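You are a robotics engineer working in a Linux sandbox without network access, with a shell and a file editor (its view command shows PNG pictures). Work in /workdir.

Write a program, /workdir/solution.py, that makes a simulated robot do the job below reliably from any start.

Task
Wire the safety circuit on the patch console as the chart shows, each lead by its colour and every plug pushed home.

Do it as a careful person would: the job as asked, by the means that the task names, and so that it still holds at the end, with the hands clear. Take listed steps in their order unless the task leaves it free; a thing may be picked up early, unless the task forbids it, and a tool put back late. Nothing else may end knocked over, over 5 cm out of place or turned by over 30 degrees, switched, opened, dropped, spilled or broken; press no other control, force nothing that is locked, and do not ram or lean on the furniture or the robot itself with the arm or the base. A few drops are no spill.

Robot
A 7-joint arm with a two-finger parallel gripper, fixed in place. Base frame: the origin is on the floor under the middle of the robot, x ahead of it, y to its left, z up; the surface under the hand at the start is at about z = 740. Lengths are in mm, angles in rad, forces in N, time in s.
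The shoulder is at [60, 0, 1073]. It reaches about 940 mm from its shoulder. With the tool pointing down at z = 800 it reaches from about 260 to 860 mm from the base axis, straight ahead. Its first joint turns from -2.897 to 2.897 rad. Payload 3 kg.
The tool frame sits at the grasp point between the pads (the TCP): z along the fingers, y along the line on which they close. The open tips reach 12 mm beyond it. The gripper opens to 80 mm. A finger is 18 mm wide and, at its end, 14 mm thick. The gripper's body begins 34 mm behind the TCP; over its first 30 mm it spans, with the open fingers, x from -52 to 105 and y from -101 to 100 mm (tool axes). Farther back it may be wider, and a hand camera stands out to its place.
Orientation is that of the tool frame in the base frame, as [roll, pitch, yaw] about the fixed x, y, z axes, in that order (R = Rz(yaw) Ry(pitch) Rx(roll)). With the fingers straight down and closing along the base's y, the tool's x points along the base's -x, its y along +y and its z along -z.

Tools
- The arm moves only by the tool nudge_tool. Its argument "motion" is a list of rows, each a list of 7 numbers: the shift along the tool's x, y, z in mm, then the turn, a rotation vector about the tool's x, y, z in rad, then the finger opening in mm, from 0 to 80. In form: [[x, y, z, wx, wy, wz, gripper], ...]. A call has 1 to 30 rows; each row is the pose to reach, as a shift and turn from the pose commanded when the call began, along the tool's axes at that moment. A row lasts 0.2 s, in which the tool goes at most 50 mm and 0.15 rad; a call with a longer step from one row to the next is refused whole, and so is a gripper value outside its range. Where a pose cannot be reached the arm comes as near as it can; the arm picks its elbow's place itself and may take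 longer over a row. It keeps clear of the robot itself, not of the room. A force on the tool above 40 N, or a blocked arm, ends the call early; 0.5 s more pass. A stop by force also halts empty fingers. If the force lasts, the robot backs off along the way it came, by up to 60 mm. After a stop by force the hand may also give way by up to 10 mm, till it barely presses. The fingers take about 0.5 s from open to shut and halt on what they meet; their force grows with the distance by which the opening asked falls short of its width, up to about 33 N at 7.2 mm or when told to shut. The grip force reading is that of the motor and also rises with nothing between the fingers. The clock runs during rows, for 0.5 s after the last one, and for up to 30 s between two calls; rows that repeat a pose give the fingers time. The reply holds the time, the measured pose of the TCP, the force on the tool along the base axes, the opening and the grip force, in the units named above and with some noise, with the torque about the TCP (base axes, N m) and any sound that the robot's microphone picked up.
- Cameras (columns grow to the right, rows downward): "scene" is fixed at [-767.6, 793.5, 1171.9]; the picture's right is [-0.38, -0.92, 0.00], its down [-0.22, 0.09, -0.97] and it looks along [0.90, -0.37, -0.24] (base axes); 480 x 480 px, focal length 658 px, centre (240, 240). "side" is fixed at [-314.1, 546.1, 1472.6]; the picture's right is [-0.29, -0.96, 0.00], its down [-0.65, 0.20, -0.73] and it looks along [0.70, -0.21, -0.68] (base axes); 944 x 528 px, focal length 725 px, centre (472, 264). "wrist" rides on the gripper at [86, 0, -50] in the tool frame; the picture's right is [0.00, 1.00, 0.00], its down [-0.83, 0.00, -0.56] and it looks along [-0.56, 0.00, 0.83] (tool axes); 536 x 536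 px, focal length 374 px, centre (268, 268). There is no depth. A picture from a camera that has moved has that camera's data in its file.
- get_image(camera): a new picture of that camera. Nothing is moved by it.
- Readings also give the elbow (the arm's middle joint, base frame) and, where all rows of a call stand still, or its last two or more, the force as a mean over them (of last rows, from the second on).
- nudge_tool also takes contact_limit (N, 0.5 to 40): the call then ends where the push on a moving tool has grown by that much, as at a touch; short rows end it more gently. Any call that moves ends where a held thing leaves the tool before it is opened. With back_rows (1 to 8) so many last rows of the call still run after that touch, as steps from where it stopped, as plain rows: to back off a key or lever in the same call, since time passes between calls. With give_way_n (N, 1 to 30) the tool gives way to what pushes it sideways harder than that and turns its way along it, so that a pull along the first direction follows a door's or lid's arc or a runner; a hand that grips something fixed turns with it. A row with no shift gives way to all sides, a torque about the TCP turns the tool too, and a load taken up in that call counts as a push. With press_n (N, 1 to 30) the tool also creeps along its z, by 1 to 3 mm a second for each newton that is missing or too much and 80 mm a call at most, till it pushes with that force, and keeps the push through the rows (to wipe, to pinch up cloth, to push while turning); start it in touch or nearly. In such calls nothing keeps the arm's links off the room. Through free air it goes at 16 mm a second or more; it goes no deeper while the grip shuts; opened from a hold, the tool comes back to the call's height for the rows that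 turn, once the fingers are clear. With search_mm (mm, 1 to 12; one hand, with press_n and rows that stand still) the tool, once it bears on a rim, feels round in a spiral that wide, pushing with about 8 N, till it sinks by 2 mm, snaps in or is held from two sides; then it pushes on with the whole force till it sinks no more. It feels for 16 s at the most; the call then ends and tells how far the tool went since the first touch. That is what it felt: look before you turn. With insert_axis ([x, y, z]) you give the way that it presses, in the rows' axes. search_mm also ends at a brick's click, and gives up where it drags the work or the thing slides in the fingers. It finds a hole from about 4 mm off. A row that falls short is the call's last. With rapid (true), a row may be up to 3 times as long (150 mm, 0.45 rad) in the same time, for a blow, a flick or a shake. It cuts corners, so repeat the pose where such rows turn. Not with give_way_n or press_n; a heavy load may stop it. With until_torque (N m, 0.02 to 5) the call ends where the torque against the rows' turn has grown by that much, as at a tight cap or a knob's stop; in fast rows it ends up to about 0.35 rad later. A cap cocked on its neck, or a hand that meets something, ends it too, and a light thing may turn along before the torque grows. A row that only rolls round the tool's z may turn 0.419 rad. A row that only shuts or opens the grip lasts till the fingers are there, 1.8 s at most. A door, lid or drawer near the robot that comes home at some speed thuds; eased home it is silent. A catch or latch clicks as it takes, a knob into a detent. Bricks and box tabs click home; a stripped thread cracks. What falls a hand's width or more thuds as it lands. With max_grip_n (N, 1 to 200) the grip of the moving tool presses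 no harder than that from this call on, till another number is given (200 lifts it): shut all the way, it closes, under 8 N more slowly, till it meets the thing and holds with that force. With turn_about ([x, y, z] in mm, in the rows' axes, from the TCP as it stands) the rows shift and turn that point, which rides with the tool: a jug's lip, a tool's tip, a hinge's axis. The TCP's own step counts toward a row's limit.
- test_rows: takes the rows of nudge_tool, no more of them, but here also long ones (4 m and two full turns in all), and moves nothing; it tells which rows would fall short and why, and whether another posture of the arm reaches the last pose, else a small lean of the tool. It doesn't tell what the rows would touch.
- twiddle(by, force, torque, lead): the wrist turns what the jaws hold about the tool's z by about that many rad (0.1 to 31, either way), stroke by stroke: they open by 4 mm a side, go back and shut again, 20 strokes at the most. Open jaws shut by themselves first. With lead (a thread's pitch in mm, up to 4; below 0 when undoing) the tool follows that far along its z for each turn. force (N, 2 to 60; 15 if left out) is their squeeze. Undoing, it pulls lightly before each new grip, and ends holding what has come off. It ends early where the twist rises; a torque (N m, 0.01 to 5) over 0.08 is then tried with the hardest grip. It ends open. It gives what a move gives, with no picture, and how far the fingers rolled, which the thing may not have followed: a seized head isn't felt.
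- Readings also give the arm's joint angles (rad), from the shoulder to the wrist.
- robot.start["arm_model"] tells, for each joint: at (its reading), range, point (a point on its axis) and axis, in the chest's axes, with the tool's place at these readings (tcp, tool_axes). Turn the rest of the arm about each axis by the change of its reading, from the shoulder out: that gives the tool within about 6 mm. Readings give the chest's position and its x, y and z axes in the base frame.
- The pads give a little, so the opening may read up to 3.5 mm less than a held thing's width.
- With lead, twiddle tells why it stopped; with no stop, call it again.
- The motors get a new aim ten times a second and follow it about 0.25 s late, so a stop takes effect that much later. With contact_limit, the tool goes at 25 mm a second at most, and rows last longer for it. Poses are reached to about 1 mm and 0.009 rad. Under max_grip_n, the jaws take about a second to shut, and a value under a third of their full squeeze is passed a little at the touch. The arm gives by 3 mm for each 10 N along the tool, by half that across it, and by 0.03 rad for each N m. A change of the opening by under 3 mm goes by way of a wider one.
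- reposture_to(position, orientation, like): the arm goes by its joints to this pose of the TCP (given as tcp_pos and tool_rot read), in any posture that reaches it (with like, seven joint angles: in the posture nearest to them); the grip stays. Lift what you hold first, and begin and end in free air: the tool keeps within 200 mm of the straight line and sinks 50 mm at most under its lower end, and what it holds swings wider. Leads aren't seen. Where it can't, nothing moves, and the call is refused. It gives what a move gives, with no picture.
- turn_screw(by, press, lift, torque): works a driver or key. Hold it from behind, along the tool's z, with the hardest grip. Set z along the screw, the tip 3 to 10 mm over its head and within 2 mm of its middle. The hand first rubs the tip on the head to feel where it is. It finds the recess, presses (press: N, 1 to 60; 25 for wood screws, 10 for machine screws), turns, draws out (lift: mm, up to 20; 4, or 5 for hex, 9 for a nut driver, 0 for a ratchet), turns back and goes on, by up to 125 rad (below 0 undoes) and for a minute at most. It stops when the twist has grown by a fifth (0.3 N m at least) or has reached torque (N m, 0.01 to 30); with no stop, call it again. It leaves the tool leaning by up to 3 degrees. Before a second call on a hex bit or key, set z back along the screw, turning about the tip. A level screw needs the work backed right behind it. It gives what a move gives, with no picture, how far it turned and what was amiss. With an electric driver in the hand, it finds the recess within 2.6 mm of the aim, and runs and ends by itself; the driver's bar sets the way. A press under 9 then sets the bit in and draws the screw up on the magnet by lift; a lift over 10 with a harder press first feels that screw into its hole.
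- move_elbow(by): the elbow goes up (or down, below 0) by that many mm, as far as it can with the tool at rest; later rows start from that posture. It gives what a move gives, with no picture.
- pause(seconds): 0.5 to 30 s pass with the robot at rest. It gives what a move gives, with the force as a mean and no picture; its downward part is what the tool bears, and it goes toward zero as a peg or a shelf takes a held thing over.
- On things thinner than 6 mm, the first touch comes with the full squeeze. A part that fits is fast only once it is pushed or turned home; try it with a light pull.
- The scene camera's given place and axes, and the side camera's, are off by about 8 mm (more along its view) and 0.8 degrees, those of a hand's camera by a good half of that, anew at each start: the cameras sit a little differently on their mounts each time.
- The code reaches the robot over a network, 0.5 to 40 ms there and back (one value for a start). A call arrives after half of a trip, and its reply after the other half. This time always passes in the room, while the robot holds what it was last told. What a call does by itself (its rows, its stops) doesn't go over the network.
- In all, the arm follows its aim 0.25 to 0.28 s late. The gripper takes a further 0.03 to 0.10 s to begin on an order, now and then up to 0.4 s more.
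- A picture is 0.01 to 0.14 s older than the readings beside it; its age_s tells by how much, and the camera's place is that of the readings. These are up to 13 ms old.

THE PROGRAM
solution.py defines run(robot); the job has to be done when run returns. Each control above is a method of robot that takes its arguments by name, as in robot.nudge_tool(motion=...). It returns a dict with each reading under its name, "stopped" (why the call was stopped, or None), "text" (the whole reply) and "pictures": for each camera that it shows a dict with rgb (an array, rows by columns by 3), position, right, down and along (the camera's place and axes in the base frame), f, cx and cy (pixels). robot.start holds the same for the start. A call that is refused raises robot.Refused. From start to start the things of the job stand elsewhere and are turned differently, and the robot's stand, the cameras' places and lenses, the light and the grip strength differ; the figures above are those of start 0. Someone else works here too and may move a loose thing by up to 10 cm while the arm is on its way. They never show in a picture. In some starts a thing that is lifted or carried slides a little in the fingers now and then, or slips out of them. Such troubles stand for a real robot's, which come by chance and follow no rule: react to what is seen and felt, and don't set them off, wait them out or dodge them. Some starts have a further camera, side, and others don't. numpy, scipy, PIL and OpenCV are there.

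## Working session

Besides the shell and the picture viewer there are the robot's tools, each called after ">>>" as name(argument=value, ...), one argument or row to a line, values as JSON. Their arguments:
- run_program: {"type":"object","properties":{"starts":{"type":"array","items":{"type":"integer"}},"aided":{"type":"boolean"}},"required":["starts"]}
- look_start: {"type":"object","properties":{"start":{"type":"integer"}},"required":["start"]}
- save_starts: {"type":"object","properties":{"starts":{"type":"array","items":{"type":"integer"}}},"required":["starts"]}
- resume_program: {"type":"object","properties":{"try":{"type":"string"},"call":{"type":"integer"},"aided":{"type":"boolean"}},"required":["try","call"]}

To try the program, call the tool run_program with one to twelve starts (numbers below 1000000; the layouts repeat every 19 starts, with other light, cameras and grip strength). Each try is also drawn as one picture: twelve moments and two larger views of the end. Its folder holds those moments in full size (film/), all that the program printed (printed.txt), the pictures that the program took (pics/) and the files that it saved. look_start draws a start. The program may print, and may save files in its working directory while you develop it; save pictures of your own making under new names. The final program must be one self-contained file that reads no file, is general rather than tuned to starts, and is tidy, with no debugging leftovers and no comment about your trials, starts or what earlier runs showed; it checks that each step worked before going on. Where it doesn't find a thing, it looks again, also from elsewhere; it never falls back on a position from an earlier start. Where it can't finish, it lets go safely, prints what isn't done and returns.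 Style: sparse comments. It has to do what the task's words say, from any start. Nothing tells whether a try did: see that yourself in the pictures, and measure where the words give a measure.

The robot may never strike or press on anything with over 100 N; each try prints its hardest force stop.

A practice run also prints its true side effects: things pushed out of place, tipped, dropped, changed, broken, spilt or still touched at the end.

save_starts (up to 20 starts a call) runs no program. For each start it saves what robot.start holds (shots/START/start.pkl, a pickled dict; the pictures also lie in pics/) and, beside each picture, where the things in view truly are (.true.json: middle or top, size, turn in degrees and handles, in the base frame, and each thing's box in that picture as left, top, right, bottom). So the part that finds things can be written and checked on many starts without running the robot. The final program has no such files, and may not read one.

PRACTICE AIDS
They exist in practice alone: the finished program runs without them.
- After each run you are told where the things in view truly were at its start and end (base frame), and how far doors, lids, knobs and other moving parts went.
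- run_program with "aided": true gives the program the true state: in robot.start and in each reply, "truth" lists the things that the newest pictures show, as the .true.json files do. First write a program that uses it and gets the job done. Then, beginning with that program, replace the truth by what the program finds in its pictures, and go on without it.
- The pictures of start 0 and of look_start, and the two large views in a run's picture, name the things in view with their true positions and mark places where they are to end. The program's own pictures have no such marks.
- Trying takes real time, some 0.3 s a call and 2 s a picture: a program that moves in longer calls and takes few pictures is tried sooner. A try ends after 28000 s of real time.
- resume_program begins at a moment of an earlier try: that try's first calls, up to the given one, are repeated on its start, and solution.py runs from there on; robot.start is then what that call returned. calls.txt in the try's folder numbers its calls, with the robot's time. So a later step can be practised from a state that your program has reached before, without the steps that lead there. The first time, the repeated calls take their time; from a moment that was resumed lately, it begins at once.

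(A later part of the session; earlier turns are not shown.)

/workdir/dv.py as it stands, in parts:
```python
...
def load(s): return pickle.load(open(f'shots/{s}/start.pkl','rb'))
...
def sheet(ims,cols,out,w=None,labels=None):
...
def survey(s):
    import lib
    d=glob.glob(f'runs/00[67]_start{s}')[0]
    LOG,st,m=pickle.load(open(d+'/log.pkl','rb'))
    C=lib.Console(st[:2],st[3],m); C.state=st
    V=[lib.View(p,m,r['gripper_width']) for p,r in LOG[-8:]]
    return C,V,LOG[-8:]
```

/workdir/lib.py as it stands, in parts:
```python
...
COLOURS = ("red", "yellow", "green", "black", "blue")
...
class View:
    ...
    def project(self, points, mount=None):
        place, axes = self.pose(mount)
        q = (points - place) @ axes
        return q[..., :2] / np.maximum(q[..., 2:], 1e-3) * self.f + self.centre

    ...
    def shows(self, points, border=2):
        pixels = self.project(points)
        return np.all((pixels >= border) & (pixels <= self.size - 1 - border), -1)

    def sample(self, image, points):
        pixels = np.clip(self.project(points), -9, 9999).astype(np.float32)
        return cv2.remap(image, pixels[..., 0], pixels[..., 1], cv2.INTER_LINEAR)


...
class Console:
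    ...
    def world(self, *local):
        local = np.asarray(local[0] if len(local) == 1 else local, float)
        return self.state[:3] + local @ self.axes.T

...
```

View /workdir/view/a.png

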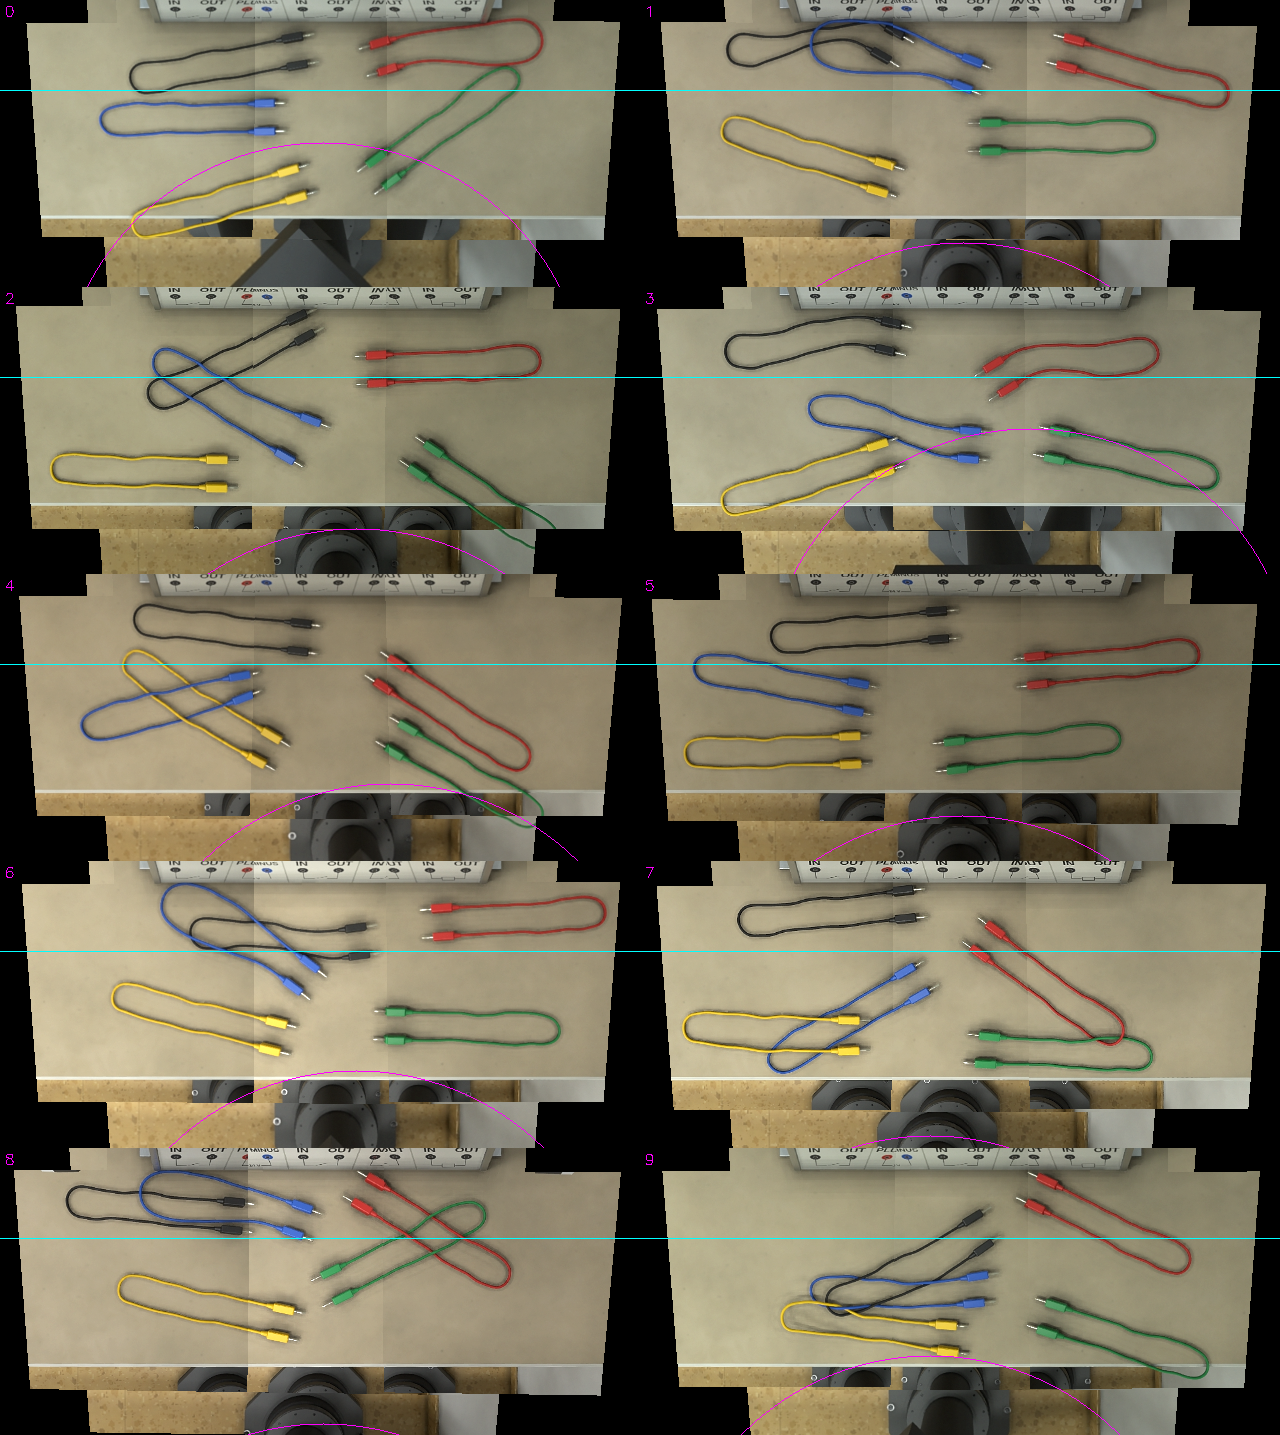

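View /workdir/view/b.png

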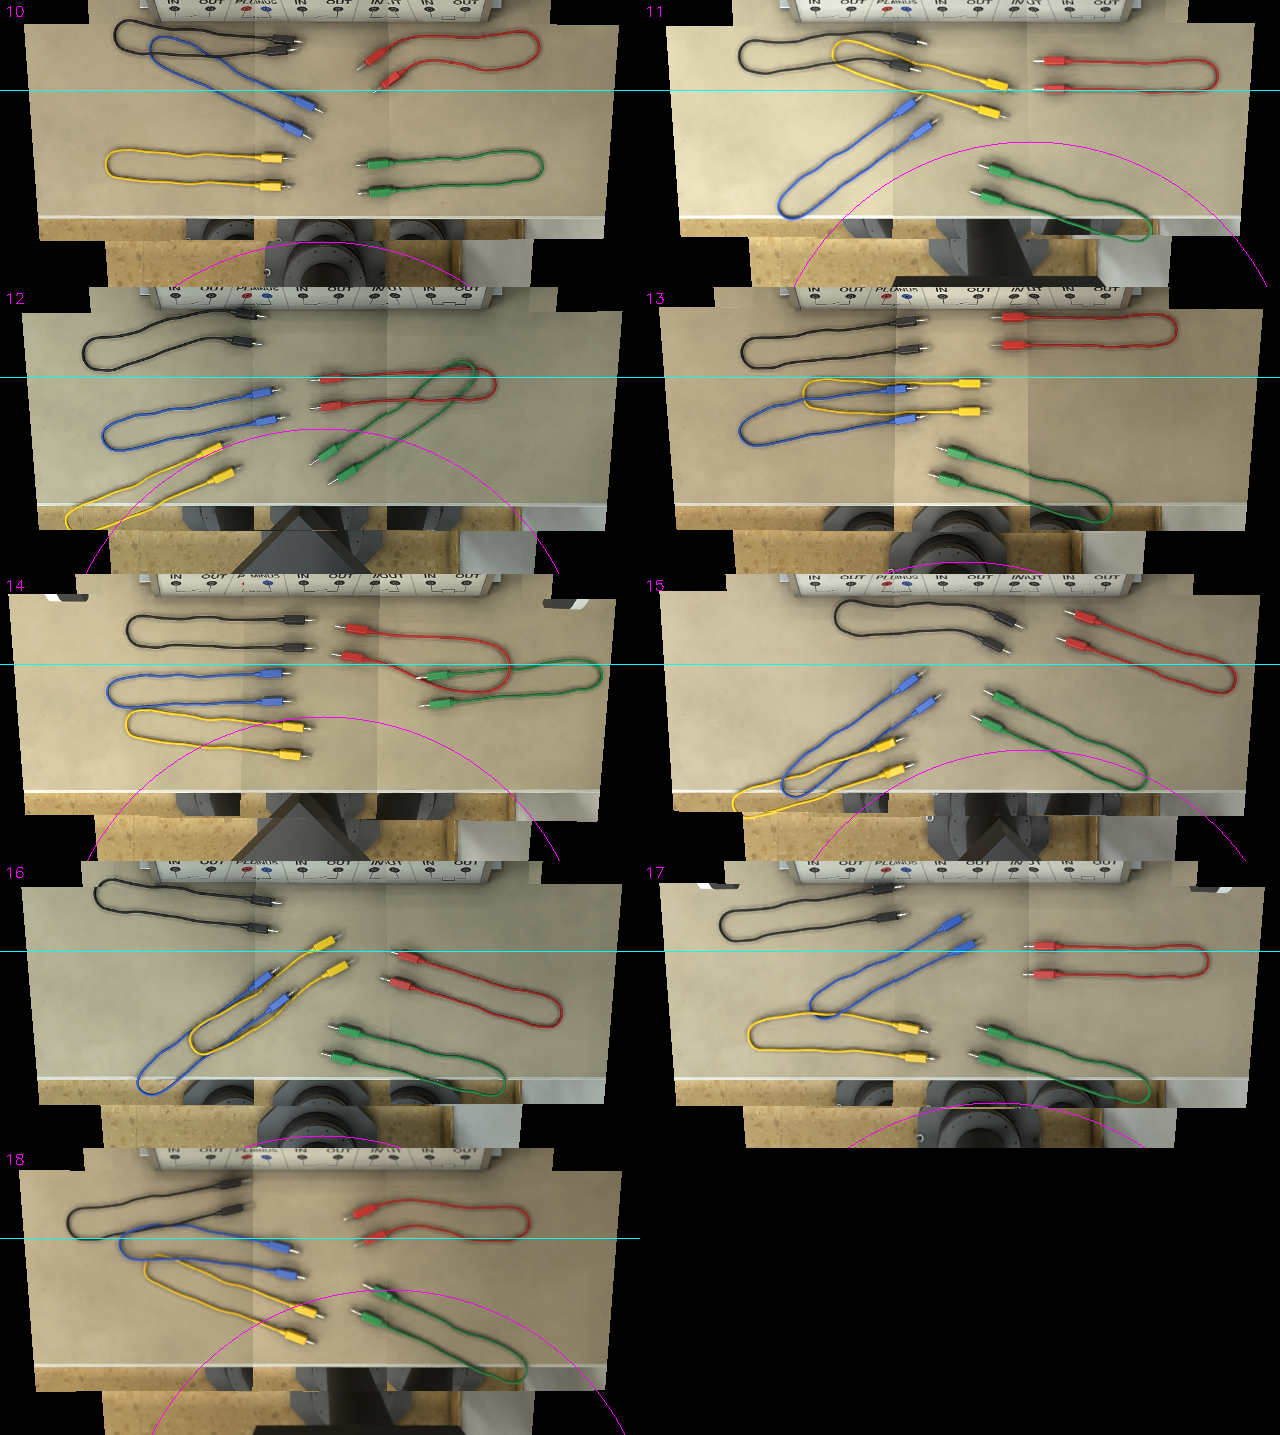

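```bash
cd /workdir && cat >> dv.py <<'E'
def truth(s):
    out={}
    for f in glob.glob(f'shots/{s}/pics/*.true.json'):
        for t in json.load(open(f))['things']:
            if t['name'].endswith('plug'): out[tuple(t['centre'])]=t['name'].split()[0]
    return [(c,np.array(p)) for p,c in out.items()]
E
cat > v3.py <<'E'
from dv import *
from lib import *
np.set_printoptions(precision=2,suppress=True,linewidth=200)
pts={c:[] for c in COLOURS+('table',)}
for s in range(19):
    C,V,L=survey(s); T=truth(s)
    row=[]
    for v in V[4:7]:
        g=C.world(np.stack(np.broadcast_arrays(np.arange(-300,300,4.)[None],np.arange(-280,-20,4.)[:,None],0.),-1))
        ok=v.shows(g); tab=np.median(v.sample(v.rgb,g)[ok],0)
        for c,p in T:
            px=v.project(p)
            if v.shows(p,10) and not(px[1]>360 and abs(px[0]-268)>100):
                x,y=px.round().astype(int); col=np.median(v.rgb[y-2:y+3,x-2:x+3].reshape(-1,3),0)
                pts[c].append(col/tab)
    print(s,len(T),tab)
for c in COLOURS:
    a=np.array(pts[c]); print(c,len(a),np.percentile(a,[2,50,98],axis=0).tolist().__repr__()[:0],*np.percentile(a,[2,50,98],axis=0))
ims=[]
for s,k in [(1,5),(16,5),(10,5),(5,5),(11,5),(17,6)]:
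    C,V,L=survey(s); ims.append(V[k].rgb[::-1,::-1][130:400,0:400] if k==5 else V[k].rgb[::-1,::-1][130:400,136:])
sheet(ims,2,'view/a.png',w=800)
E
python v3.py
```

```text
0 10 [116. 113.  94.]
1 10 [120. 113.  94.]
2 10 [117. 113.  90.]
3 10 [118. 115.  96.]
4 10 [126. 115.  92.]
5 10 [100.  92.  73.]
6 10 [139. 129. 105.]
7 10 [131. 123. 100.]
8 10 [123. 113.  93.]
9 10 [124. 118.  95.]
10 10 [126. 116.  93.]
11 10 [164. 156. 129.]
12 10 [116. 113.  94.]
13 10 [121. 110.  88.]
14 10 [143. 133. 106.]
15 10 [138. 130. 108.]
16 10 [121. 118.  99.]
17 10 [136. 129. 108.]
18 10 [121. 110.  88.]
red 77  [1.05 0.32 0.36] [1.19 0.38 0.43] [1.33 0.57 0.66]
yellow 84  [1.3  1.14 0.2 ] [1.51 1.37 0.49] [1.7  1.56 0.8 ]
green 82  [0.28 0.87 0.58] [0.44 1.05 0.78] [0.67 1.23 1.04]
black 79  [0.23 0.25 0.31] [0.32 0.35 0.41] [0.45 0.49 0.58]
blue 88  [0.3  0.56 1.3 ] [0.4  0.69 1.56] [0.66 0.91 1.76]
```

View /workdir/view/a.png

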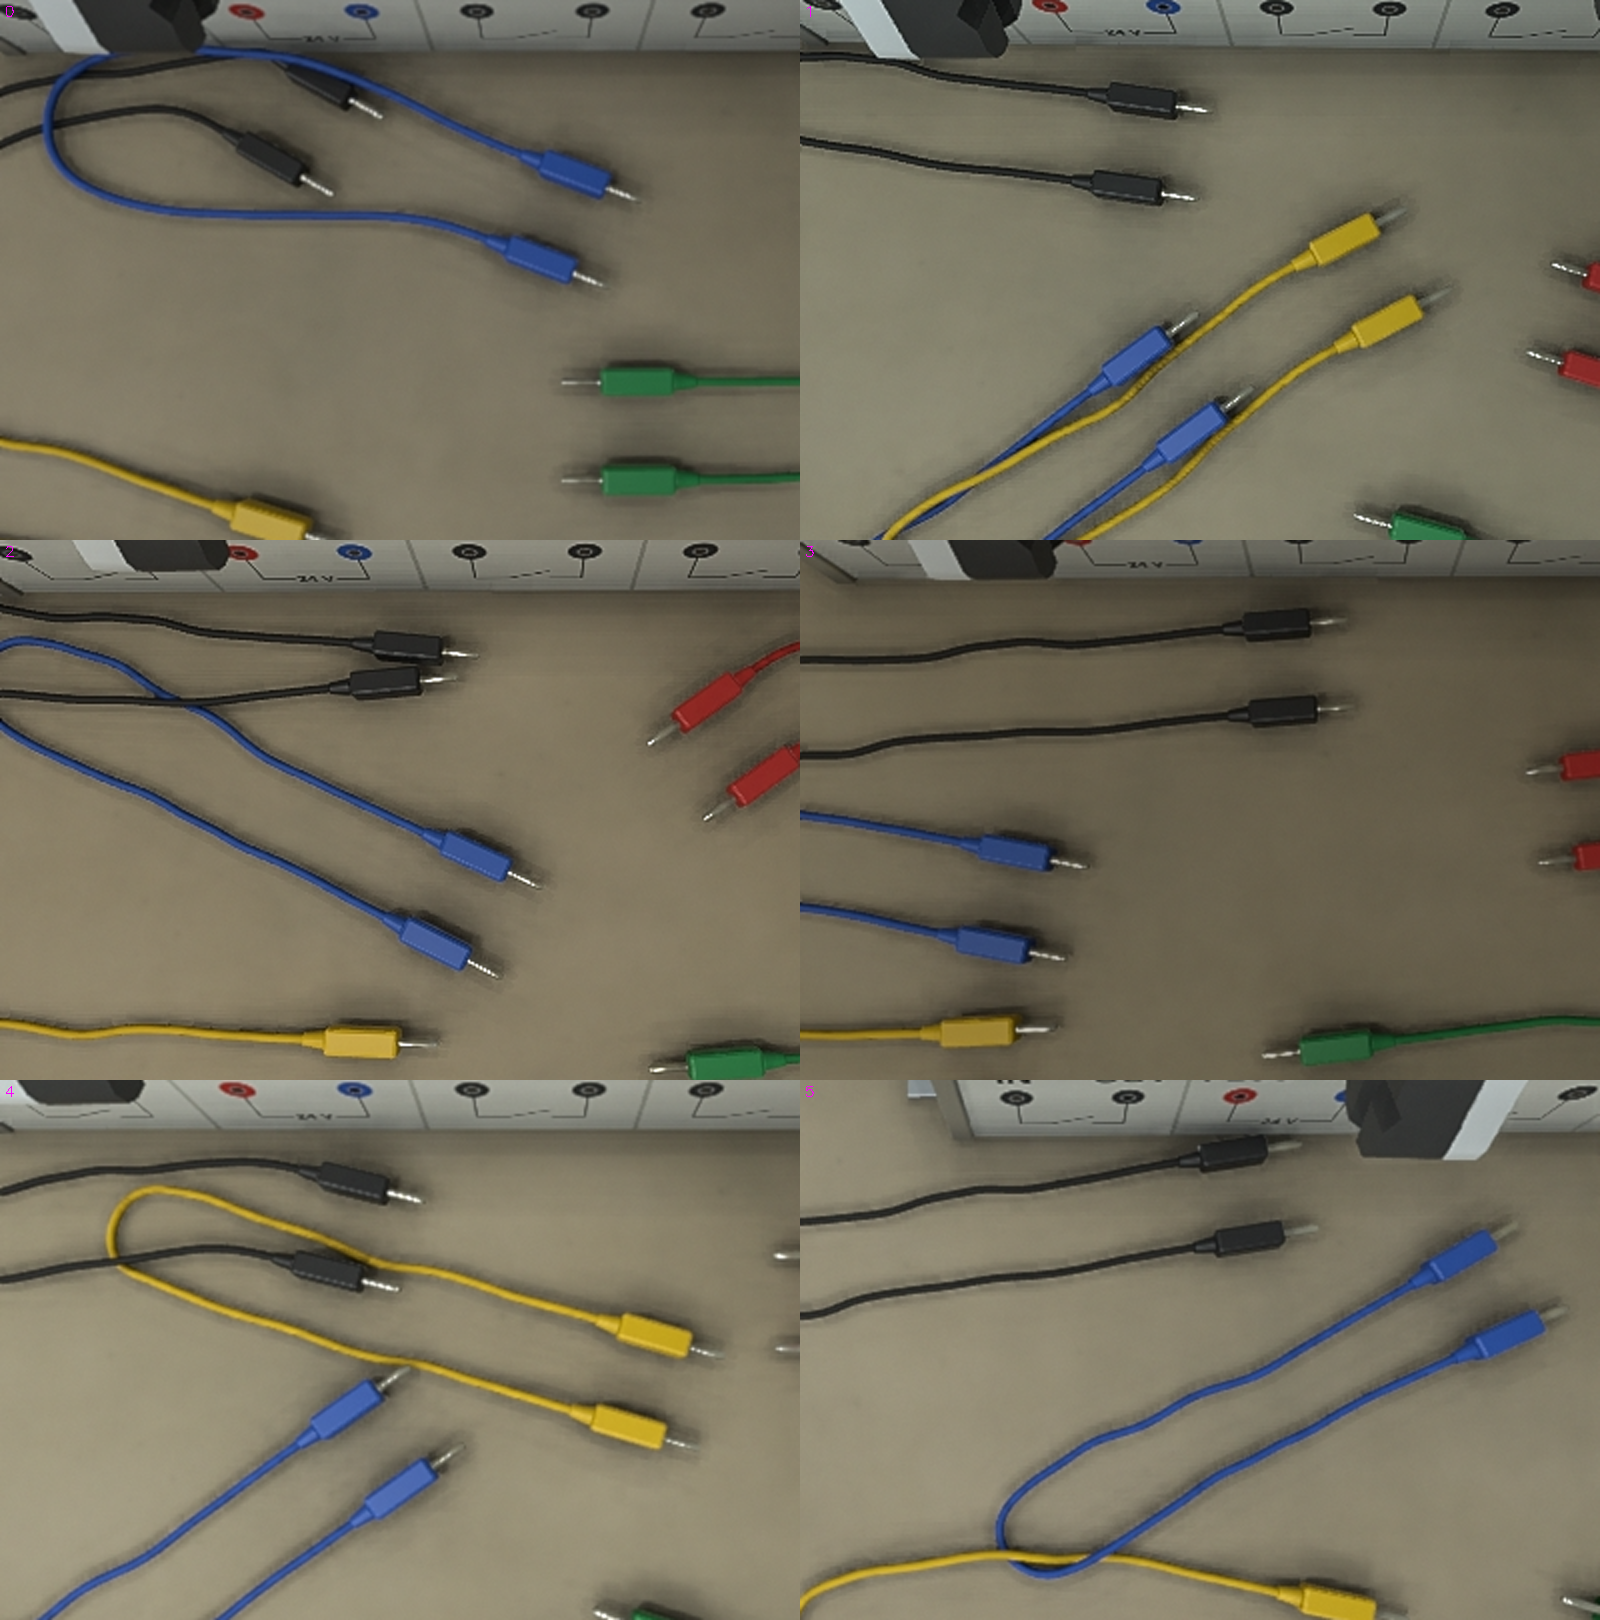

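```bash
cd /workdir && cat > v4.py <<'E'
from dv import *
L=pickle.load(open('runs/005_start0/log.pkl','rb'))
ims=[];lab=[]
for tag,cam,rep,rd in L:
    print(tag,cam,rd['tcp_pos'],rd['gripper_width'])
    if cam=='wrist': ims.append(rep['pictures']['wrist']['rgb'][::-1,::-1]); lab.append(tag)
sheet(ims,3,'view/a.png',labels=lab)
E
python v4.py
```

```text
pre wrist [255.8, 393.2, 820.4] 30.0
pre2 wrist [255.1, 393.1, 765.3] 30.0
grasp wrist [255.1, 393.0, 756.0] 11.3
lift wrist [255.9, 393.2, 829.9] 11.3
 side [255.9, 393.2, 829.9] 11.3
front wrist [307.5, 415.9, 801.2] 11.3
near wrist [325.1, 433.3, 791.1] 11.3
 side [325.1, 433.3, 791.1] 11.3
in wrist [339.3, 448.5, 791.9] 11.2
 side [339.3, 448.5, 791.9] 11.2
open wrist [339.3, 448.5, 792.0] 24.1
away wrist [325.3, 434.2, 816.3] 24.1
away wrist [273.9, 381.3, 860.0] 80.0
 side [273.9, 381.3, 860.0] 80.0
```

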